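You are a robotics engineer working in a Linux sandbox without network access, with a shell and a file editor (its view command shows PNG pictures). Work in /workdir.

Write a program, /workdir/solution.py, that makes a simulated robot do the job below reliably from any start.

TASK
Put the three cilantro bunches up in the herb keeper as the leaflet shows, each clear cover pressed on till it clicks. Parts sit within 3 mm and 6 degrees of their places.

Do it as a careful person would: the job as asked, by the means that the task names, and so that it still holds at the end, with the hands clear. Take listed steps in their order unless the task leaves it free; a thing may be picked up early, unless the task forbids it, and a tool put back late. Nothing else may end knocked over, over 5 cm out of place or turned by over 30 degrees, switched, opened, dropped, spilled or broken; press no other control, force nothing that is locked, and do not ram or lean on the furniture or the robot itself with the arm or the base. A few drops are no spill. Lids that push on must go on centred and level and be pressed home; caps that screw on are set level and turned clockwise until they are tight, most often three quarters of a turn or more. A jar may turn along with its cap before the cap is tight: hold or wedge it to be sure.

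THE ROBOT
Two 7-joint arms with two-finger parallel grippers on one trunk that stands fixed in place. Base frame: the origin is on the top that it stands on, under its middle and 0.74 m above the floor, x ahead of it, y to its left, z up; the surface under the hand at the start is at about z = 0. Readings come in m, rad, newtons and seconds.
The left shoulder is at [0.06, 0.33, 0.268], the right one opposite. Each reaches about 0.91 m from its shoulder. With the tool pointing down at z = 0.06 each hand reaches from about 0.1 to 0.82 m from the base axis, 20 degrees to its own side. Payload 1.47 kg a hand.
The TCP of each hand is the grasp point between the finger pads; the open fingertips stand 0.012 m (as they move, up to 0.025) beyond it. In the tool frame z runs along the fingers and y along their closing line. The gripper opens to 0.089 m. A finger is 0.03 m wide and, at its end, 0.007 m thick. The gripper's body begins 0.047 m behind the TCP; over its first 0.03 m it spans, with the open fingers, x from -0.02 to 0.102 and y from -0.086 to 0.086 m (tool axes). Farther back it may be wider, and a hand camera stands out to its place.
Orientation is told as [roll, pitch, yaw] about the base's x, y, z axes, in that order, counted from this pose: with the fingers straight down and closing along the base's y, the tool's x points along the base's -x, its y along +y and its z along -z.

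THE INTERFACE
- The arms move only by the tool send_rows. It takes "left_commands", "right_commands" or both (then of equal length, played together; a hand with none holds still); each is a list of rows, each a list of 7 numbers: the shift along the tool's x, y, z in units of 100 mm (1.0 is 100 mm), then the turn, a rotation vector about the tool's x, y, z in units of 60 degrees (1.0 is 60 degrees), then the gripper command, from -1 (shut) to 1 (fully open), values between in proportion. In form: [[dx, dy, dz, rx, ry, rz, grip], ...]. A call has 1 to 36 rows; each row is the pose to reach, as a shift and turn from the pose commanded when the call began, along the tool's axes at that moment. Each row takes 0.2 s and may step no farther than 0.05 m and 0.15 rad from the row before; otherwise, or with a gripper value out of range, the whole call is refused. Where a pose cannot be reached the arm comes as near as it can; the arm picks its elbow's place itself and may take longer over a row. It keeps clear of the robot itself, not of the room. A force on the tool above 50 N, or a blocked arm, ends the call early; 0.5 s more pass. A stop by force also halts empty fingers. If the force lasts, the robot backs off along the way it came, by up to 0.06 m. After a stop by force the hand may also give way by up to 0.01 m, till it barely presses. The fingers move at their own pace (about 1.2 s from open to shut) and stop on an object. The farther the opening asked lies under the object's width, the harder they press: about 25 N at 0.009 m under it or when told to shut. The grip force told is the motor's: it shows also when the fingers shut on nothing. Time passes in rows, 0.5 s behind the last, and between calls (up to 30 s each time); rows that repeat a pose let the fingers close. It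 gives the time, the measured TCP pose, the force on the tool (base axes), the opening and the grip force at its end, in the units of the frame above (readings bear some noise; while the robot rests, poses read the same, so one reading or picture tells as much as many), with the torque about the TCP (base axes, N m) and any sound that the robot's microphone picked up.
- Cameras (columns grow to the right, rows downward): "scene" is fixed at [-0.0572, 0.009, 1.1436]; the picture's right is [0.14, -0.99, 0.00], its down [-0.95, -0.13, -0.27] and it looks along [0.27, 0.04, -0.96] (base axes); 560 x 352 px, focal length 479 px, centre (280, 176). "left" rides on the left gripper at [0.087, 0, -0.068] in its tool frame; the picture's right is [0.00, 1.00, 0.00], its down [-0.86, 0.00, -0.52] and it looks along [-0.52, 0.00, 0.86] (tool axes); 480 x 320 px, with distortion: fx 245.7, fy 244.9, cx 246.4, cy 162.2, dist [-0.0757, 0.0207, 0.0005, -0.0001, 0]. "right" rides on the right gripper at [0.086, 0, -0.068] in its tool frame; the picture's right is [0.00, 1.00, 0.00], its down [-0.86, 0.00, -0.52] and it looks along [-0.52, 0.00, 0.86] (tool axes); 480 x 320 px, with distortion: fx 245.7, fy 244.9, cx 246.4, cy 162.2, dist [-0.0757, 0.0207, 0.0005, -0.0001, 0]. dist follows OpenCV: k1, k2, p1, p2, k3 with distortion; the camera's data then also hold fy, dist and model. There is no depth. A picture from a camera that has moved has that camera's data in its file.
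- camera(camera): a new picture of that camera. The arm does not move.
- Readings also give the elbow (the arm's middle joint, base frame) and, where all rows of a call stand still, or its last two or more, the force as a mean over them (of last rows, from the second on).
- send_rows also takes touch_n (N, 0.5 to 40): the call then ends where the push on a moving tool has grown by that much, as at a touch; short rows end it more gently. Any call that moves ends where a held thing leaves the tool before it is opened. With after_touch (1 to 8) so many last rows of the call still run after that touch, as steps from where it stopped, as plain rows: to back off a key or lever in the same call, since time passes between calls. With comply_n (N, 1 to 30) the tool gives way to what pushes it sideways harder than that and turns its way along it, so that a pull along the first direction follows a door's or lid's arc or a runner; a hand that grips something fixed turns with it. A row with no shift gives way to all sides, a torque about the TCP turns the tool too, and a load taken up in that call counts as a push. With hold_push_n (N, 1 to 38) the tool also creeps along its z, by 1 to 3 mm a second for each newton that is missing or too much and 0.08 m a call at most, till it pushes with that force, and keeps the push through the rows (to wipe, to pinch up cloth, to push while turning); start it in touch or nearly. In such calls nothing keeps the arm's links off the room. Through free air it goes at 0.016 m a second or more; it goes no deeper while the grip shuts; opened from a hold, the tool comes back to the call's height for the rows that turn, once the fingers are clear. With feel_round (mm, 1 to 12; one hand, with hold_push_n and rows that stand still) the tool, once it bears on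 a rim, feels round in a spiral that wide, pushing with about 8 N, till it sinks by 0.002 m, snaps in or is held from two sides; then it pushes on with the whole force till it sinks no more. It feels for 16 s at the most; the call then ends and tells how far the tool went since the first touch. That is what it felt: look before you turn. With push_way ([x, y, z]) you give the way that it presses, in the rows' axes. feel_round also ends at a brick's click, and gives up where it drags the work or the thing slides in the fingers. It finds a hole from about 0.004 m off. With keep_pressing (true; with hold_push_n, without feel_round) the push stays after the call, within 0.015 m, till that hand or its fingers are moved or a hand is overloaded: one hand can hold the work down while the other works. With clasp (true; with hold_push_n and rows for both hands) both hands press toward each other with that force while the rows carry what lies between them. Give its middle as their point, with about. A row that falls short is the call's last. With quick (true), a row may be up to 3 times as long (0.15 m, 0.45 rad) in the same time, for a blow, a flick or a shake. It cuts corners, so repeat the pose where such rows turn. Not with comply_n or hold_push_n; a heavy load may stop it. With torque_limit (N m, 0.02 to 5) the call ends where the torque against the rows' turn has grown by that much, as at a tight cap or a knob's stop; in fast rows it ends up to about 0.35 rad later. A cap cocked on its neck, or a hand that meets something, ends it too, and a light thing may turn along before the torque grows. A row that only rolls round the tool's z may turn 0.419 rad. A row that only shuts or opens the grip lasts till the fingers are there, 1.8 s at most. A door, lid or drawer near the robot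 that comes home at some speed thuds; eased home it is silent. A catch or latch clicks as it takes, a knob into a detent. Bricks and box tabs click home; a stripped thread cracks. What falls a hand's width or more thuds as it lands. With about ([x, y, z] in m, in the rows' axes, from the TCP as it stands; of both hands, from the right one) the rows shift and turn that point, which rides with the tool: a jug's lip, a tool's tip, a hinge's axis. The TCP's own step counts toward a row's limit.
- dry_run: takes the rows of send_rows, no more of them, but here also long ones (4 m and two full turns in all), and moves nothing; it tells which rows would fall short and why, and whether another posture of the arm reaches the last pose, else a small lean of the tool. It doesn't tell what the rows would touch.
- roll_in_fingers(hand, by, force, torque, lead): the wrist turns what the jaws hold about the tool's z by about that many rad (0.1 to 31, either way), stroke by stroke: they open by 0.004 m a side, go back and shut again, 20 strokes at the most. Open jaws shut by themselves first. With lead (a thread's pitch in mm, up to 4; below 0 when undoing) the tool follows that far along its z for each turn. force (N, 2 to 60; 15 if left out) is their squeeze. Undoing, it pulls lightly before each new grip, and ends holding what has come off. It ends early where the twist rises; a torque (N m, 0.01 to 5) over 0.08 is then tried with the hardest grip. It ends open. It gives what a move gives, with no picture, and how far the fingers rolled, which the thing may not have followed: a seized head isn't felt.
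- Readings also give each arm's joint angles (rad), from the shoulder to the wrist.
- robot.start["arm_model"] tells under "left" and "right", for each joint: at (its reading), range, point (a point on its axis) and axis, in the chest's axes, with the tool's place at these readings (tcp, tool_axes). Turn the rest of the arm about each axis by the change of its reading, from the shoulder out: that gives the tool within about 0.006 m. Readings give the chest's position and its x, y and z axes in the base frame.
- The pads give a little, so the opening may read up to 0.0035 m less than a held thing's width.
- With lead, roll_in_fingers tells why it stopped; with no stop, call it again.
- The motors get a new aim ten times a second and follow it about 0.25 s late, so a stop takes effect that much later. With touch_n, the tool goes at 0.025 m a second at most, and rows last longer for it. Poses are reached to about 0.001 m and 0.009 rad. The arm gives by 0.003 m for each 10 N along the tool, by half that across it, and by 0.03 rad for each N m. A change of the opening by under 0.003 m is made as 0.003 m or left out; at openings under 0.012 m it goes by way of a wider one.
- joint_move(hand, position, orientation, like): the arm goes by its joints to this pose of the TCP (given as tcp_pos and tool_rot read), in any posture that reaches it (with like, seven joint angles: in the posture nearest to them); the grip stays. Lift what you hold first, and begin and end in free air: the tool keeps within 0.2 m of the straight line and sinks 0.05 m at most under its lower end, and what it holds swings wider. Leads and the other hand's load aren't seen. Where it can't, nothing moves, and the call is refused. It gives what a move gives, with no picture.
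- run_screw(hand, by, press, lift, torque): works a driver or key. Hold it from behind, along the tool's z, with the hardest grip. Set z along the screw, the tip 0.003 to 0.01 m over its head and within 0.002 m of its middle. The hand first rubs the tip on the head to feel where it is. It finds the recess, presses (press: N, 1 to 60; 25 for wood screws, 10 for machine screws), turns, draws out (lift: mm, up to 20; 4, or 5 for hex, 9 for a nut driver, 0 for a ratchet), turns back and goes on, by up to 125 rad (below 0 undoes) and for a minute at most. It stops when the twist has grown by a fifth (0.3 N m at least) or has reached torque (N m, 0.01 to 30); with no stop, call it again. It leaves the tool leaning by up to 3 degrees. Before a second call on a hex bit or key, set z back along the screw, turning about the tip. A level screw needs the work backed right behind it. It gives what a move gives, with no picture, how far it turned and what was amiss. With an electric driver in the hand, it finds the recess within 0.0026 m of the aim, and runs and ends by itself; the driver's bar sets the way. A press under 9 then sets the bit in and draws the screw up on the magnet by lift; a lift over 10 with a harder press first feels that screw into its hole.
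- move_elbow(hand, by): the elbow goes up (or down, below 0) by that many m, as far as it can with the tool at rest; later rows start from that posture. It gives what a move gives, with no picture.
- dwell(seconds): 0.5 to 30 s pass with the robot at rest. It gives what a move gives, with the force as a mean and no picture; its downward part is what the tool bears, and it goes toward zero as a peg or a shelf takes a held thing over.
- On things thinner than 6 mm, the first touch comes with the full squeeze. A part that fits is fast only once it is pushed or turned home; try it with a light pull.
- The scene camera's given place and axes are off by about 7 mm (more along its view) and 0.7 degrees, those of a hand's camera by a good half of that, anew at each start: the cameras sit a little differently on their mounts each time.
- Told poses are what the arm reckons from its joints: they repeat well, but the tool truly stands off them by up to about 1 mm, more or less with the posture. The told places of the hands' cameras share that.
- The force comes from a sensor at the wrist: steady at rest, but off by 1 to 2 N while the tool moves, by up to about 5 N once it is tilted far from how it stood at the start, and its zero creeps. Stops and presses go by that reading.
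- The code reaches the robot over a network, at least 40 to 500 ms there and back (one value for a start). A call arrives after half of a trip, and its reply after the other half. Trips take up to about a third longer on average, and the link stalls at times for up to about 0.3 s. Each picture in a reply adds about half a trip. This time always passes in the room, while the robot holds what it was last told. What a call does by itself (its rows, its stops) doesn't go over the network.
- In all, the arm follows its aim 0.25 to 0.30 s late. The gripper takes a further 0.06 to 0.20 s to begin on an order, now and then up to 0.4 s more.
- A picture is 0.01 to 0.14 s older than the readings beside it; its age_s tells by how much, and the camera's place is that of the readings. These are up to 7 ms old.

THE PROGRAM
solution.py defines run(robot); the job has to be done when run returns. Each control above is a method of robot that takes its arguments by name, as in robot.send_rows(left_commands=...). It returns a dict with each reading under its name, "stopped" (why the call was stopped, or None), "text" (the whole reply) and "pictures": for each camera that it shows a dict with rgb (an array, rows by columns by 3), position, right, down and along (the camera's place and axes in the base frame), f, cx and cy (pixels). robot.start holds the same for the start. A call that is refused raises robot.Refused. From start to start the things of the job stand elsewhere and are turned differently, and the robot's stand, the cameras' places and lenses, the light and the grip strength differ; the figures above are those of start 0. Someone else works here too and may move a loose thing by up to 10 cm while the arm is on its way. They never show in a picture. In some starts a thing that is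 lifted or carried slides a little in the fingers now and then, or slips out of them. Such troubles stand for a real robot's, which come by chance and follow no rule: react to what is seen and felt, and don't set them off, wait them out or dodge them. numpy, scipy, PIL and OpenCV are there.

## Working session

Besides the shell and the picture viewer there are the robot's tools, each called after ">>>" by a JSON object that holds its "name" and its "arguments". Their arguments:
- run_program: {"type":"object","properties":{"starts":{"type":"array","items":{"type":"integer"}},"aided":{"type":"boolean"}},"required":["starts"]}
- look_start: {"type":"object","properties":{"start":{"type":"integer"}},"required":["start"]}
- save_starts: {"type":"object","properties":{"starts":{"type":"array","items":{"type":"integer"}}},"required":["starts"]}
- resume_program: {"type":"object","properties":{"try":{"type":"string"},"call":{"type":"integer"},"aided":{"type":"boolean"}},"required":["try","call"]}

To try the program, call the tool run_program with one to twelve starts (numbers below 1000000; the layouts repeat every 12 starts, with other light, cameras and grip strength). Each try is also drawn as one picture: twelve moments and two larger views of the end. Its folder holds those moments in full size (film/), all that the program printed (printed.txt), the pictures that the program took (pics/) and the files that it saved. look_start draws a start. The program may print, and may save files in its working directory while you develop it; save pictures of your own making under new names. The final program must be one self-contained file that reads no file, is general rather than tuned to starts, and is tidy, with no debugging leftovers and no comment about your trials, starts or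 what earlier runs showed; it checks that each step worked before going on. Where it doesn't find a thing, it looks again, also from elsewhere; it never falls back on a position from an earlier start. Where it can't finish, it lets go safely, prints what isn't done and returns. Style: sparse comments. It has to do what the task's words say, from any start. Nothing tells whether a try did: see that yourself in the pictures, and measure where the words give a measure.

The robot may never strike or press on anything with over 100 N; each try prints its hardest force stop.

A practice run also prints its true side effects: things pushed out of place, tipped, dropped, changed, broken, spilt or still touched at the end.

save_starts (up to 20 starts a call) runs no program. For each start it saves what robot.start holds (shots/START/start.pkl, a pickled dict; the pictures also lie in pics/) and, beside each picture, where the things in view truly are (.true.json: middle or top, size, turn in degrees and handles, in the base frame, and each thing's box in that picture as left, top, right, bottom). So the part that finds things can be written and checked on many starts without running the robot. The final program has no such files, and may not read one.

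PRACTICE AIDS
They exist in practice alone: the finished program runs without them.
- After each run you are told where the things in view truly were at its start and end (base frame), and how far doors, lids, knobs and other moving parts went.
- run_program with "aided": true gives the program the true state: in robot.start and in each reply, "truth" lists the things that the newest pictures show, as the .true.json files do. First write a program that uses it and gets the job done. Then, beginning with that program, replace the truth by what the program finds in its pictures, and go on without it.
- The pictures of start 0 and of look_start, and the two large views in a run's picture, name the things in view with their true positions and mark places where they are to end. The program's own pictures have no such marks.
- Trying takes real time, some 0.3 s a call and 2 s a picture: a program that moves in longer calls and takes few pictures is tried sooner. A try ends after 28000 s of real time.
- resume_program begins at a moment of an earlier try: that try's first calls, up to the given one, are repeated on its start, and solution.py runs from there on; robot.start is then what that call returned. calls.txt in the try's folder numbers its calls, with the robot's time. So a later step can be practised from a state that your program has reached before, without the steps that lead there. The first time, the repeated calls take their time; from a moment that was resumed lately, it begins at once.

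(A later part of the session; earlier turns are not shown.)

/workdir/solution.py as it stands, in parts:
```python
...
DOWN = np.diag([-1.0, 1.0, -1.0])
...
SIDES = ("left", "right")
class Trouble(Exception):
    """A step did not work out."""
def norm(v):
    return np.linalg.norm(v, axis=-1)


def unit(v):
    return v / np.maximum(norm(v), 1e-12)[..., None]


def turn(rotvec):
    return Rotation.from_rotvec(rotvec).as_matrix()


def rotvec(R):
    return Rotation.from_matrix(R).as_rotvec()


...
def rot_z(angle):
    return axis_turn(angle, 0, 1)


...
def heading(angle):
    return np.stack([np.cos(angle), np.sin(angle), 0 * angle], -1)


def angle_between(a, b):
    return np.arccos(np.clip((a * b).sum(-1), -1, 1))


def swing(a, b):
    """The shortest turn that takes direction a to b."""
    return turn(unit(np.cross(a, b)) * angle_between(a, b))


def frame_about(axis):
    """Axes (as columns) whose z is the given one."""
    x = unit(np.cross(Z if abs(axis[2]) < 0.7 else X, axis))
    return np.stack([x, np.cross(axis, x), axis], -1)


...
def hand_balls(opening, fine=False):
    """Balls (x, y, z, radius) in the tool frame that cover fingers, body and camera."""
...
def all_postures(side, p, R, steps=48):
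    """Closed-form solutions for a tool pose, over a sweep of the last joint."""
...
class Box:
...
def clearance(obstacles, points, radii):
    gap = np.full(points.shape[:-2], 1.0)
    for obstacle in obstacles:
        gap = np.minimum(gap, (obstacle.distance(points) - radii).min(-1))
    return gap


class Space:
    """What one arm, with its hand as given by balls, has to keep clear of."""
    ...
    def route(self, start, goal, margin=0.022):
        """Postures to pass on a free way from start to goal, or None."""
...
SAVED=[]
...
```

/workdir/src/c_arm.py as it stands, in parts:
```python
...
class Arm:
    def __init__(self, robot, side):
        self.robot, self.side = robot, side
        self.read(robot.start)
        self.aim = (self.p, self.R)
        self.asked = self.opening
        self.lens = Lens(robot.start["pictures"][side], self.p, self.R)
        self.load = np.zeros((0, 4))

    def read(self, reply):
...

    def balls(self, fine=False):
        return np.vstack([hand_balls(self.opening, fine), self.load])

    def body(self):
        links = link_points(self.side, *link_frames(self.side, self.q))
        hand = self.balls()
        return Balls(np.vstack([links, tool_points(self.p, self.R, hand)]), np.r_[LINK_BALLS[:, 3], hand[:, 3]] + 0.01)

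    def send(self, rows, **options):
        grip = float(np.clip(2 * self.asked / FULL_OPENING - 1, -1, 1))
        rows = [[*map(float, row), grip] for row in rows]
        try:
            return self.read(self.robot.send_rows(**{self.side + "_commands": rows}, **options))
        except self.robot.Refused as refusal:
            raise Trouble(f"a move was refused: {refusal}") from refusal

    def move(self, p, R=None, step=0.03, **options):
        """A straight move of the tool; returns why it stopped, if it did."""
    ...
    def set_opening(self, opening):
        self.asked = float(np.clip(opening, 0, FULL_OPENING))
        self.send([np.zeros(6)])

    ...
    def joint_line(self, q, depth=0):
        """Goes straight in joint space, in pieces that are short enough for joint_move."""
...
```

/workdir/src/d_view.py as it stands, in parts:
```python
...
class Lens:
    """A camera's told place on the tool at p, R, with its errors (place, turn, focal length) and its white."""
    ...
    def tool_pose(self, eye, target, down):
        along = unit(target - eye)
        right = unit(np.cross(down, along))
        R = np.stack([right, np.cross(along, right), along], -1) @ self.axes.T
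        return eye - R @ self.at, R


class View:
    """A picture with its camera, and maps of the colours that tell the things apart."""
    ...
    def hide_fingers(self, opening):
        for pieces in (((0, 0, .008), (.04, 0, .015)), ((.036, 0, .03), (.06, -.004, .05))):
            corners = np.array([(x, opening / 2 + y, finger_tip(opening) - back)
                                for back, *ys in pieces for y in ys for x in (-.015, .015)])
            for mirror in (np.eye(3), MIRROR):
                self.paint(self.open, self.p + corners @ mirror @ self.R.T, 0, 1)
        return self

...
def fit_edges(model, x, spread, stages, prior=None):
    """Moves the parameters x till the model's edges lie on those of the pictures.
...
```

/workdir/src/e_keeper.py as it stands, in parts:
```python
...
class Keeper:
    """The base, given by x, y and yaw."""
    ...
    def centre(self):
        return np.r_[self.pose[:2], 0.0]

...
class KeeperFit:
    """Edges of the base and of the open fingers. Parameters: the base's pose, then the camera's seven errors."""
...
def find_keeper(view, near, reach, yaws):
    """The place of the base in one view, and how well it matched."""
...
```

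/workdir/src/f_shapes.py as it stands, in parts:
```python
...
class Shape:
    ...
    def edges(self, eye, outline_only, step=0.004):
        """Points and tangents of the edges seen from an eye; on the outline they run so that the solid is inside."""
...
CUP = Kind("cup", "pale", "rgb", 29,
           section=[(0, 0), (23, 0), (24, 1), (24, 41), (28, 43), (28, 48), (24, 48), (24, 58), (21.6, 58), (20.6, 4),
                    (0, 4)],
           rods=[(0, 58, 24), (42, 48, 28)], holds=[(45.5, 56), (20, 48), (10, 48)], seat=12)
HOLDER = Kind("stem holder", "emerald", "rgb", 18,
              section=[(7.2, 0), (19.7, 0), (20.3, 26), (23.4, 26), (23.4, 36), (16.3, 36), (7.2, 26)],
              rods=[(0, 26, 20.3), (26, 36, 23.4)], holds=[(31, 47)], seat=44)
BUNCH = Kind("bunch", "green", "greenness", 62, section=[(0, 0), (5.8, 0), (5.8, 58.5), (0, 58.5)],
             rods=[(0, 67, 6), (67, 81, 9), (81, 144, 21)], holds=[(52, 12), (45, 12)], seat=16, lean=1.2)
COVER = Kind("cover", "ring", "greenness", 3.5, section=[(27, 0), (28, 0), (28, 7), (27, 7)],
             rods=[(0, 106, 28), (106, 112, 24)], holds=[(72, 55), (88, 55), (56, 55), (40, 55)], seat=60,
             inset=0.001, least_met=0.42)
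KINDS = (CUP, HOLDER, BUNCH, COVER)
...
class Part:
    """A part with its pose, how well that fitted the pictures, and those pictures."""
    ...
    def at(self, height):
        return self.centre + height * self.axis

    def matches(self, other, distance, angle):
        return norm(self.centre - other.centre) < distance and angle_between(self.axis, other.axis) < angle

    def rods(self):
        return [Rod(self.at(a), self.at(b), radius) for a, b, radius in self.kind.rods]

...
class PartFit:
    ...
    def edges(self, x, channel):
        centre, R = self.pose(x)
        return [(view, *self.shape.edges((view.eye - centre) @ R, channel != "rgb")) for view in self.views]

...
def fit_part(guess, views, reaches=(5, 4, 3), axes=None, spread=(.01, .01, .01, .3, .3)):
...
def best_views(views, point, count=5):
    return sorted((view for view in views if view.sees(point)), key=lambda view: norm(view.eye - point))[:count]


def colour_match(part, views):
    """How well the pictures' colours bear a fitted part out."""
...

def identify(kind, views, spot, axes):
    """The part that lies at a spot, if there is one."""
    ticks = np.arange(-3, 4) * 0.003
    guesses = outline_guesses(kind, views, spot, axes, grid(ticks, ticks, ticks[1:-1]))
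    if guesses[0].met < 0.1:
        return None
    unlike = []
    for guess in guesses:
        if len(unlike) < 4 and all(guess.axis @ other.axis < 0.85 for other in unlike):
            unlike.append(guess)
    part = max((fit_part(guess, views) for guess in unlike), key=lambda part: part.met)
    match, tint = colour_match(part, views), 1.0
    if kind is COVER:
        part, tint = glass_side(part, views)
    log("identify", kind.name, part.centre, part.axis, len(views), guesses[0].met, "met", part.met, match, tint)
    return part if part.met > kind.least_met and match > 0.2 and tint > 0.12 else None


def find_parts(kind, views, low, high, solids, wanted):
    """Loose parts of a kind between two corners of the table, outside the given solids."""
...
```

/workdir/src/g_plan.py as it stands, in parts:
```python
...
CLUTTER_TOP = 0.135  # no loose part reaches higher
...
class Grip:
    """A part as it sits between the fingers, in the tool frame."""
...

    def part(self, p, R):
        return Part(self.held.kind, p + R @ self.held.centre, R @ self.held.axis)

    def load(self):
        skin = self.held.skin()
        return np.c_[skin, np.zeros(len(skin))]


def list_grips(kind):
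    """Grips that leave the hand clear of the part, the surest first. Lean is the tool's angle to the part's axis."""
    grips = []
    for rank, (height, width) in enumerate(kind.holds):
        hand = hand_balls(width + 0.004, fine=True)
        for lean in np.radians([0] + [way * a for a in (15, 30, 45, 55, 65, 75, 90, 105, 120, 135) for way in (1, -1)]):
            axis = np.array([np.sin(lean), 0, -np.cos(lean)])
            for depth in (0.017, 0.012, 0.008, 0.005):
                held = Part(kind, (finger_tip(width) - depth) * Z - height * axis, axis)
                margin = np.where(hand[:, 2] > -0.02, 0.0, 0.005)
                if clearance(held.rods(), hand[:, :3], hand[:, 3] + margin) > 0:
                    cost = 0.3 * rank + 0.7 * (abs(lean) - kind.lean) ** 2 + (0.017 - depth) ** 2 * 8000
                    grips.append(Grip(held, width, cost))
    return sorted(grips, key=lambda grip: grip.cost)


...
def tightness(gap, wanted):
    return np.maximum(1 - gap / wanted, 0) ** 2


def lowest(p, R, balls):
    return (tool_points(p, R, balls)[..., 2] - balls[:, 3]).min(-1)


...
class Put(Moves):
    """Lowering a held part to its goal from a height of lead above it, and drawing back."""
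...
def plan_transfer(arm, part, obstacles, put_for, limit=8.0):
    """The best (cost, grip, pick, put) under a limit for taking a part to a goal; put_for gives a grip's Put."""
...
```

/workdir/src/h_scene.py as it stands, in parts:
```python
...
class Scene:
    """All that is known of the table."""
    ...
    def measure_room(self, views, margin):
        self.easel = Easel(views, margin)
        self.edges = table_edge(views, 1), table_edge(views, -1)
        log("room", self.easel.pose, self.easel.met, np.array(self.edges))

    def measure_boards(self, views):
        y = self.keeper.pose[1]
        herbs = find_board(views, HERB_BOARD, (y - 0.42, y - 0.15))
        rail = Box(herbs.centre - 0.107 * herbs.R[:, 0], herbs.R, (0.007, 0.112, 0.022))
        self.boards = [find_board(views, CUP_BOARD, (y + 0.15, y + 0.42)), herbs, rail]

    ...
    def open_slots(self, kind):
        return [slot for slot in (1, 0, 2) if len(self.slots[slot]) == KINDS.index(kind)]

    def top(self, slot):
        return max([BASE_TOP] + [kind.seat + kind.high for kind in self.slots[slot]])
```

```bash
cd /workdir && python3 - <<'EOF'
s=open('src/g_plan.py').read()
s=s.replace("""                    cost = 0.3 * rank + 0.7 * (abs(lean) - kind.lean) ** 2 + (0.017 - depth) ** 2 * 8000
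""","""                    cost = 0.3 * rank + 0.7 * (abs(lean) - kind.lean) ** 2 + (0.017 - depth) ** 2 * 8000
                    cost += (lean > 0.6) * (1.5 if kind is BUNCH else 0.3)  # the camera would not see the lower end
""")
s=s.replace('''    def part(self, p, R):''','''    def nearest_pose(self, part, R):
        """The tool pose for having the part there that is turned least from R."""
        R = swing(R @ self.held.axis, part.axis) @ R
        return part.centre - R @ self.held.centre, R

    def part(self, p, R):''')
open('src/g_plan.py','w').write(s)
s=open('src/h_scene.py').read()
s+='''    def missing(self, kind):
        return 3 - sum(part.kind is kind for part in self.loose + self.put_up())

    def update(self, views, kinds=KINDS):
        """Checks the loose parts that these views show, and looks in them for the missing ones."""
        for part in list(self.loose):
            seen = best_views(views, part.centre)
            if len(seen) > 1:
                self.loose.remove(part)
                again = confirm(part, seen)
                self.loose += [again] if again else []
        for kind in kinds:
            if self.missing(kind) > 0:
                solids = [self.easel, self.keeper.box()] + [r for part in self.loose + self.put_up() for r in part.rods()]
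                self.loose += find_parts(kind, views, (0.04, self.edges[1]), (0.8, self.edges[0] + 0.01), solids,
                                         self.missing(kind))


'''
s=s.replace("for kind in self.slots[slot]])\n\n\n","for kind in self.slots[slot]])\n\n")
open('src/h_scene.py','w').write(s)
s=open('src/f_shapes.py').read()
s=s.replace('''def identify(''','''def confirm(part, views, **options):
    """The part fitted afresh to these views, or None if they don't show it about there."""
    part = fit_part(part, views, **options)
    match = colour_match(part, views)
    log("confirm", part.kind.name, part.centre, part.axis, len(views), "met", part.met, match)
    return part if part.met > 0.85 * part.kind.least_met and match > 0.15 else None


def identify(''')
s=s.replace("key=lambda part: part.met)\n    match, tint","key=lambda part: part.met + 0.04 * part.axis[2])\n    match, tint")
open('src/f_shapes.py','w').write(s)
s=open('src/c_arm.py').read()
s=s.replace('''    def balls(self, fine=False):
        return np.vstack([hand_balls(self.opening, fine), self.load])
''','''    def balls(self, fine=False):
        return np.vstack([hand_balls(self.opening, fine)] + ([self.grip.load()] if self.grip else []))

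    def picture(self):
        return self.robot.camera(camera=self.side)["pictures"][self.side]

    def view(self):
        return View(self.picture(), self.lens).hide_fingers(self.opening)
''').replace("        self.load = np.zeros((0, 4))\n","        self.grip = None\n")
open('src/c_arm.py','w').write(s)
EOF
cat > src/i_job.py <<'EOF'
# ---------------------------------------------------------------- the job

class Job:
    def __init__(self, robot):
        self.robot = robot
        self.left, self.right = self.arms = [Arm(robot, side) for side in SIDES]
        self.scene = None
        self.round = 0

    def other(self, arm):
        return self.right if arm is self.left else self.left

    def obstacles(self, arm, without=None):
        return self.scene.solids(without) + [self.other(arm).body()]

    # ------------------------------------------------------------ moving through the air

    def travel(self, arm, postures):
        """Takes the arm to the first of these postures that there is a free way to, above the loose parts."""
        obstacles, balls = self.obstacles(arm), arm.balls(fine=True)
        for q in postures[:4]:
            floor = min(CLUTTER_TOP, lowest(arm.p, arm.R, balls), lowest(*tool_pose(arm.side, q), balls)) - 0.024
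            way = Space(arm.side, obstacles + [Box((0, 0, 0), np.eye(3), (2, 2, floor))], balls).route(arm.q, q)
            if way is not None:
                for step in way:
                    arm.joint_line(step)
                log("travel", arm.side, len(way), "miss", np.abs(arm.q - q).max(), "t", arm.reply["time_s"])
                return True
        log("no way", arm.side, len(postures))
        return False

    def travel_to_any(self, arm, poses, margin=0.025):
        postures = np.vstack([all_postures(arm.side, p, R, 30) for p, R in poses])
        clutter = Box((0, 0, 0), np.eye(3), (2, 2, CLUTTER_TOP - 0.03))
        gap = Space(arm.side, self.obstacles(arm) + [clutter], arm.balls()).gap(postures)
        cost = norm(postures - arm.q) + 3 * tightness(gap, 0.06)
        order = np.argsort(cost)
        return self.travel(arm, postures[order[gap[order] > margin]][::5])

    def park(self, arm):
        place = np.array([0.27, 0.34 * arm.outward, 0.42])
        if norm(arm.p - place) > 0.03:
            self.travel_to_any(arm, [(place, R @ DOWN) for R in rot_z(np.radians(np.arange(0, 360, 30)))], 0.035)

    def point_camera(self, arm, eye, target, downs=range(0, 360, 30)):
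        """Aims the camera so that the target shows clear of the fingers; downs are headings for the picture's foot."""
        for lift in (0.0, 0.05, 0.1):
            poses = [arm.lens.tool_pose(eye + lift * Z, target, down) for down in heading(np.radians(downs))]
            if self.travel_to_any(arm, poses):
                return True
        return False

    # ------------------------------------------------------------ looking

    def first_look(self):
        pictures = self.robot.start["pictures"]
        overview = View(pictures["scene"], Lens(pictures["scene"]))
        pose, match = find_keeper(overview, (0.35, 0.0), (0.16, 0.24), np.radians(np.arange(-90, 90, 6)))
        log("keeper", pose, match)
        views = [overview] + [View(pictures[arm.side], arm.lens).hide_fingers(arm.opening) for arm in self.arms]
        self.scene = Scene(Keeper(pose), views, overview.eye)

    def calibrate(self, arm):
        """Fits the arm's camera to the empty base, seen from all round; returns those views."""
        keeper, pictures = self.scene.keeper, []
        for x, y, z, down in ((-0.09, 0, 0.22, 0), (0, 0.09, 0.23, -90), (0, -0.09, 0.23, 90), (0.04, 0, 0.32, 0)):
            eye = keeper.centre + [x, y * arm.outward, z]
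            if self.point_camera(arm, eye, keeper.centre + BASE_TOP * Z, down * arm.outward + np.arange(-30, 31, 15)):
                pictures.append(arm.picture())
        if len(pictures) < 2:
            raise Trouble("the keeper base can't be looked at")
        pose, match = find_keeper(View(pictures[0], arm.lens), keeper.pose, (0.12, 0.12),
                                  keeper.pose[2] + np.radians(np.arange(-20, 21, 2)))
        log("keeper", pose, match)
        keeper.pose = pose
        calibrate(keeper, arm.lens, pictures)
        return [View(picture, arm.lens).hide_fingers(arm.opening) for picture in pictures]

    def look_around(self, arm, spot, height=0.32):
        """Views of a spot on the table from three sides, other ones each time."""
        self.round += 1
        views = []
        for way in heading(np.radians(np.array([0, 120, 240]) + 50 * self.round)):
            eye = spot * [1, 1, 0] + 0.11 * way + height * Z
            eye[1] = np.clip(eye[1], self.scene.edges[1] + 0.1, self.scene.edges[0] - 0.06)
            if self.point_camera(arm, eye, spot):
                views.append(arm.view())
        return views

    def survey(self, arm):
        y = self.scene.edges[arm is self.right] - 0.2 * arm.outward
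        x = self.scene.keeper.pose[0]
        return [view for dx in (-0.1, 0.1) for view in self.look_around(arm, np.array([x + dx, y, 0.02]))]

    def get_to_know(self):
        self.first_look()
        self.park(self.left)
        views = self.calibrate(self.right) + self.survey(self.right)
        self.park(self.right)
        views += self.calibrate(self.left) + self.survey(self.left)
        self.scene.measure_room(views, 0.004)
        self.scene.measure_boards(views)
        self.scene.update(views)
        report(self)

    # ------------------------------------------------------------ taking a part

    def arm_for(self, part):
        usual = self.left if part.kind in (CUP, HOLDER) else self.right
        return usual if (part.centre[1] - self.scene.keeper.pose[1]) * usual.outward > -0.15 else self.other(usual)

    def slot_put(self, arm, grip, slot, without=None):
        kind = grip.held.kind
        goal = self.scene.goal(kind, slot)
        goal.centre[2] += grip.drop(self.scene.top(slot))
        lead = self.scene.top(slot) + 0.045 - goal.at(kind.low)[2]
        return Put(arm, self.obstacles(arm, without), goal, grip, lead)

    def choose(self, kind):
        """The loose part and slot that are easiest to bring together, with the plan for it."""
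        for slot in self.scene.open_slots(kind):
            best = None
            for part in [part for part in self.scene.loose if part.kind is kind]:
                arm = self.arm_for(part)
                self.park(self.other(arm))
                plan = plan_transfer(arm, part, self.obstacles(arm, part), lambda g: self.slot_put(arm, g, slot, part),
                                     best[3][0] - 0.3 if best else 6.0)
                best = (arm, part, slot, plan) if plan else best
            if best:
                return best
        return None

    def take(self, arm, part, grip, pick):
        log("take", part.kind.name, part.centre, part.axis, "grip", grip.held.centre, grip.held.axis, "costs",
            grip.cost, pick.cost, "R", pick.R[:, 2], pick.R[:, 0])
        if arm.opening < pick.opening:
            arm.set_opening(pick.opening)
        if not self.travel(arm, pick.postures):
            raise Trouble(f"there is no way to the {part.kind.name}")
        arm.set_opening(pick.opening)
        view = arm.view()
        seen = confirm(part, [view], spread=(.003, .003, .003, .05, .05))
        if not seen or not seen.matches(part, 0.006, 0.15):
            raise Moved(part)
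        seen = fit_part(part, [view] + part.views[:4], (3,))
        report_part("before", seen, self)
        p, R = grip.nearest_pose(seen, pick.R)
        stopped = arm.move(p - 0.04 * R[:, 2], R) or arm.move(p, R, step=0.005, touch_n=5)
        log("at part", stopped, arm.p - p, arm.force)
        if norm(arm.p - p) > 0.004:
            arm.move(pick.start, pick.R)
            raise Moved(part)
        arm.set_opening(grip.width - 0.009)
        log("shut", arm.opening, arm.reply[arm.side + "_grasp_force"], arm.force)
        if abs(arm.opening - grip.width) > 0.005:
            arm.set_opening(pick.opening)
            arm.move(pick.start, pick.R)
            raise Moved(part)
        self.scene.loose.remove(part)
        arm.grip = grip
        stopped = arm.move(p + pick.end - pick.p, R, step=0.02)
        log("lifted", stopped, arm.opening, arm.force)

    def check_hold(self, arm):
        """Measures how the part sits in the fingers."""
        view, grip = arm.view(), arm.grip
        guess = grip.part(view.p, view.R)
        seen = confirm(guess, [view], reaches=(12, 9, 6, 4, 3), axes=frame_about(guess.axis, view.R[:, 1]),
                       spread=(.0005, .006, .006, .15, .01))
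        if seen:
            held = Part(seen.kind, (seen.centre - view.p) @ view.R, seen.axis @ view.R)
            log("hold", (held.centre - grip.held.centre) * 1000, np.degrees(angle_between(held.axis, grip.held.axis)))
            arm.grip = Grip(held, grip.width)
            report_part("held", seen, self)
        return view

    # ------------------------------------------------------------ putting it up

    def put_up(self, arm, slot):
        kind, scene = arm.grip.held.kind, self.scene
        self.check_hold(arm)
        moves = self.slot_put(arm, arm.grip, slot)
        put = moves.best()
        if not put or not self.travel(arm, put.postures):
            raise Trouble(f"there is no way to the keeper with the {kind.name}")
        log("put", slot, put.cost, put.R[:, 2], put.R[:, 0])
        goal = moves.part
        above = scene.top(slot) + 0.012 - goal.at(kind.low)[2]
        self.check_hold(arm)
        p, R = arm.grip.nearest_pose(goal, put.R)
        arm.move(p + above * Z, R, step=0.015)
        view = self.check_hold(arm)
        x, met = fit_edges(KeeperFit([view], slots=[k for k in range(3) if not scene.slots[k]]), scene.keeper.pose,
                           np.array([.002, .002, .01]), [("rgb", 3), ("rgb", 2), ("rgb", 1.5)])
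        log("base from here", (x - scene.keeper.pose) * 1000, met)
        p, R = arm.grip.nearest_pose(goal, put.R)
        arm.move(p + (above - 0.004) * Z, R)
        log("over", (arm.p - p) * 1000, np.degrees(rotvec(arm.R @ R.T)), arm.force)
        stopped = arm.move(p - 0.004 * Z, R, step=0.005, touch_n=4)
        log("down", stopped, (arm.p - p) * 1000, arm.force, arm.reply["text"])
        arm.view()
        report_part("down", arm.grip.part(arm.p, arm.R), self)
        if kind is COVER or (arm.p - p)[2] > 0.006:
            options = dict(feel_round=4) if (arm.p - p)[2] > 0.012 or kind is not COVER else {}
            arm.send([np.zeros(6)] * (3 if options else 12), hold_push_n=25 if kind is COVER else 8,
                     push_way=(-Z @ arm.R).tolist(), **options)
            arm.aim = (arm.p, arm.R)
            log("pushed", (arm.p - p) * 1000, arm.force, arm.reply["text"])
        arm.grip = None
        arm.set_opening(put.opening)
        log("let go", arm.reply["text"])
        arm.move(put.end + p - put.p, R, step=0.02)
        scene.slots[slot].append(kind)
        seen = confirm(scene.goal(kind, slot), [arm.view()], spread=(.003, .003, .003, .05, .05))
        report_part("put", seen or scene.goal(kind, slot), self)

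    def work(self):
        self.get_to_know()
        for kind in KINDS:
            for _ in range(6):
                if not self.scene.open_slots(kind):
                    break
                choice = self.choose(kind)
                if not choice:
                    raise Trouble(f"no {kind.name} can be reached")
                arm, part, slot, (_, grip, pick, _) = choice
                try:
                    self.take(arm, part, grip, pick)
                except Moved:
                    log("moved")
                    self.scene.loose.remove(part)
                    self.scene.update(self.look_around(arm, part.centre, 0.28))
                    report(self)
                    continue
                self.put_up(arm, slot)
        for arm in self.arms:
            self.park(arm)


class Moved(Trouble):
    """A part is not where it was."""


def run(robot):
    try:
        Job(robot).work()
    except Trouble as trouble:
        print("Not done:", trouble)
EOF
python3 - <<'EOF'
s=open('/workdir/src/g_plan.py').read()
s=s.replace('''    def load(self):''','''    def drop(self, top):
        """How far above its seat the part has to be let go for the fingers to stay above top."""
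        kind = self.held.kind
        fingers = hand_balls(self.width, True)
        fingers = fingers[clearance(self.held.rods(), fingers[:, None, :3], fingers[:, 3:]) < 0.012]
        reach = ((fingers[:, :3] - self.held.centre) @ self.held.axis - fingers[:, 3]).min()
        return max(top + 0.002 - kind.seat - reach, 0) if kind in (HOLDER, BUNCH) else 0.0

    def load(self):''')
open('/workdir/src/g_plan.py','w').write(s)
s=open('/workdir/src/c_arm.py').read()
s=s.replace("        self.robot, self.side = robot, side\n","        self.robot, self.side, self.outward = robot, side, 1 if side == \"left\" else -1\n")
open('/workdir/src/c_arm.py','w').write(s)
s=open('/workdir/src/d_view.py').read()
s=s.replace('''        along = unit(target - eye)
        right = unit(np.cross(down, along))
        R = np.stack([right, np.cross(along, right), along], -1) @ self.axes.T
''','''        """The tool pose that has the camera at eye and the target a little above the picture's middle."""
        along = unit(target - eye)
        right = unit(np.cross(down, along))
        R = np.stack([right, np.cross(along, right), along], -1) @ turn(-0.12 * X) @ self.axes.T
''')
open('/workdir/src/d_view.py','w').write(s)
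EOF
cat > dev_tail.py <<'EOF'


# dev
import pickle,traceback,time
LOGF=open('log.txt','w');SAVED=[];TRUTH=[None];T0=time.process_time()
NAMES={'cup':'keeper cup','stem holder':'stem holder','bunch':'cilantro bunch','cover':'clear cover'}
def log(*a):
    def f(x):
        if isinstance(x,np.ndarray): return np.round(x,4 if np.abs(x).max(initial=0)<1.0001 else 1).tolist()
        if isinstance(x,(float,np.floating)): return round(float(x),4)
        if isinstance(x,str) and 'tcp_pos' in x: return '|'.join(l for l in x.split('\n') if not l.startswith(('left_','right_','chest','time_s')))
        return x
    print(*map(f,a),file=LOGF,flush=True)
def report_part(tag,p,job):
    T=TRUTH[0]
    if not T: return
    m=p.at((p.kind.low+p.kind.high)/2);T=[t for t in T if t['name']==NAMES[p.kind.name]]
    if T:
        t=min(T,key=lambda t:norm(m-t['centre']));log('   TRUE',tag,p.kind.name,t['centre'],'tilt',t['tilt'],'est-true',np.round((m-t['centre'])*1000,1).tolist(),round(np.degrees(angle_between(p.axis,Z)),1),
          'base',[t['centre'] for t in TRUTH[0] if 'base' in t['name']])
def report(job):
    log('loose',[(p.kind.name,np.round(p.centre,3).tolist(),round(np.degrees(angle_between(p.axis,Z)))) for p in job.scene.loose],'cpu',time.process_time()-T0)
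class Spy:
    def __init__(s,r): s.r=r;s.n=0
    def __getattr__(s,k):
        f=getattr(s.r,k)
        if k in('start','Refused'): return f
        def g(**a):
            r=f(**a);s.n+=1
            if r.get('truth'): TRUTH[0]=r['truth']['things'] if isinstance(r['truth'],dict) else r['truth']
            if k=='camera':
                A=[x for x in JOB[0].arms if x.side==a['camera']]
                SAVED.append(dict(call=s.n,cam=a['camera'],pic=r['pictures'][a['camera']],truth=TRUTH[0],opening=A[0].opening if A else None));log('  pic',len(SAVED)-1,'call',s.n)
            if r.get('stopped') and 'touch' not in r['stopped']: log('  STOP call',s.n,k,r['stopped'])
            return r
        return g
JOB=[None];_init=Job.__init__;_run=run
def _i(s,robot): _init(s,robot);JOB[0]=s
Job.__init__=_i
def run(robot):
    try: _run(Spy(robot))
    except Exception: log(traceback.format_exc());print('EXC',traceback.format_exc().splitlines()[-1])
    finally:
        j=JOB[0];log('end cpu',time.process_time()-T0,'t',max(a.reply['time_s'] for a in j.arms))
        pickle.dump(dict(shots=SAVED,lens={a.side:dict(a.lens.__dict__) for a in j.arms},start=robot.start['pictures'],keeper=j.scene and j.scene.keeper.pose),open('shots.pkl','wb'))
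EOF
cat > mk.sh <<'EOF'
#!/bin/sh
cd /workdir; cat src/*.py dev_tail.py $1 > solution.py; python3 -m py_compile solution.py
EOF
chmod +x mk.sh; ./mk.sh
```

```text
(no output)
```

>>> {"name": "run_program", "arguments": {"starts": [1,5], "aided": true}}

```text
start 1: the program ran to its end; ended at 573 s after 306 calls; force stops 0; side effects: keeper bunch0 broken; keeper bunch1 broken; keeper bunch2 broken; picture: runs/008_start1/film.png
truly, at the start (base frame, m): keeper cup middle [0.236, 0.124, 0.039], turned -21.0 degrees; stem holder middle [0.325, 0.099, 0.028], turned 97.0 degrees; cilantro bunch middle [0.3, -0.298, 0.03], turned -90.0 degrees; keeper cup middle [0.26, 0.216, 0.039], turned -93.0 degrees; stem holder middle [0.396, 0.175, 0.028], turned -18.0 degrees; cilantro bunch middle [0.3, -0.373, 0.03], turned -90.0 degrees; keeper cup middle [0.217, 0.319, 0.039], turned 131.0 degrees; stem holder middle [0.414, 0.277, 0.028], turned -21.0 degrees; cilantro bunch middle [0.3, -0.448, 0.03], turned -90.0 degrees; clear cover middle [0.408, -0.287, 0.038], turned 163.0 degrees; clear cover middle [0.45, -0.164, 0.028], turned 89.0 degrees; clear cover middle [0.448, -0.503, 0.037], turned 177.0 degrees; herb keeper base middle [0.35, -0.074, 0.016], turned -90.0 degrees; cup board middle [0.315, 0.213, 0.005], turned -93.0 degrees; herb keeper leaflet middle [0.603, 0.149, 0.133], turned -82.0 degrees; herb board middle [0.353, -0.373, 0.011], turned -90.0 degrees
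truly, at the end (base frame, m): keeper cup middle [0.351, -0.074, 0.043], turned -19.0 degrees; stem holder middle [0.351, -0.074, 0.064], turned 107.0 degrees; cilantro bunch middle [0.351, -0.074, 0.09], turned -129.0 degrees; keeper cup middle [0.351, 0.011, 0.043], turned -94.0 degrees; stem holder middle [0.35, 0.011, 0.064], turned -15.0 degrees; cilantro bunch middle [0.351, 0.012, 0.09], turned 71.0 degrees; keeper cup middle [0.35, -0.159, 0.043], turned 129.0 degrees; stem holder middle [0.351, -0.159, 0.064], turned -21.0 degrees; cilantro bunch middle [0.144, -0.294, 0.016], turned 44.0 degrees; clear cover middle [0.35, -0.159, 0.119], turned 52.0 degrees; clear cover middle [0.35, 0.011, 0.119], turned 161.0 degrees; clear cover middle [0.351, -0.074, 0.119], turned -126.0 degrees; herb board middle [0.353, -0.373, 0.011], turned -90.0 degrees; cup board middle [0.315, 0.213, 0.005], turned -93.0 degrees

start 5: the program ran to its end; ended at 341 s after 213 calls; force stops 0; side effects: keeper bunch0 broken; picture: runs/008_start5/film.png
truly, at the start (base frame, m): keeper cup middle [0.231, 0.113, 0.039], turned 112.0 degrees; stem holder middle [0.313, 0.107, 0.028], turned -21.0 degrees; cilantro bunch middle [0.242, -0.289, 0.03], turned -90.0 degrees; keeper cup middle [0.19, 0.233, 0.039], turned 111.0 degrees; stem holder middle [0.289, 0.25, 0.028], turned 82.0 degrees; cilantro bunch middle [0.242, -0.364, 0.03], turned -90.0 degrees; keeper cup middle [0.224, 0.349, 0.039], turned 42.0 degrees; stem holder middle [0.363, 0.256, 0.028], turned -91.0 degrees; cilantro bunch middle [0.242, -0.439, 0.03], turned -90.0 degrees; clear cover middle [0.2, -0.191, 0.033], turned 149.0 degrees; clear cover middle [0.416, -0.17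, 0.028], turned -62.0 degrees; clear cover middle [0.382, -0.509, 0.035], turned -134.0 degrees; herb keeper leaflet middle [0.542, 0.205, 0.133], turned -83.0 degrees; herb keeper base middle [0.3, -0.074, 0.016], turned -90.0 degrees; cup board middle [0.268, 0.228, 0.005], turned -87.0 degrees
truly, at the end (base frame, m): keeper cup middle [0.3, -0.074, 0.043], turned 109.0 degrees; stem holder middle [0.3, -0.159, 0.064], turned -20.0 degrees; cilantro bunch middle [0.296, -0.076, 0.09], turned 106.0 degrees; keeper cup middle [0.3, -0.16, 0.043], turned 127.0 degrees; stem holder middle [0.3, -0.074, 0.064], turned 80.0 degrees; cilantro bunch middle [0.242, -0.364, 0.03], turned -90.0 degrees; keeper cup middle [0.3, 0.01, 0.043], turned 42.0 degrees; stem holder middle [0.301, 0.01, 0.064], turned -90.0 degrees; cilantro bunch middle [0.242, -0.439, 0.03], turned -90.0 degrees; clear cover middle [0.2, -0.191, 0.033], turned 149.0 degrees; clear cover middle [0.416, -0.17, 0.028], turned -62.0 degrees; clear cover middle [0.38, -0.508, 0.035], turned -154.0 degrees; herb keeper base middle [0.3, -0.074, 0.016], turned -90.0 degrees; herb keeper leaflet middle [0.542, 0.205, 0.133], turned -83.0 degrees; herb board middle [0.295, -0.364, 0.011], turned -90.0 degrees; cup board middle [0.268, 0.228, 0.005], turned -87.0 degrees
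Not done: no bunch can be reached
```

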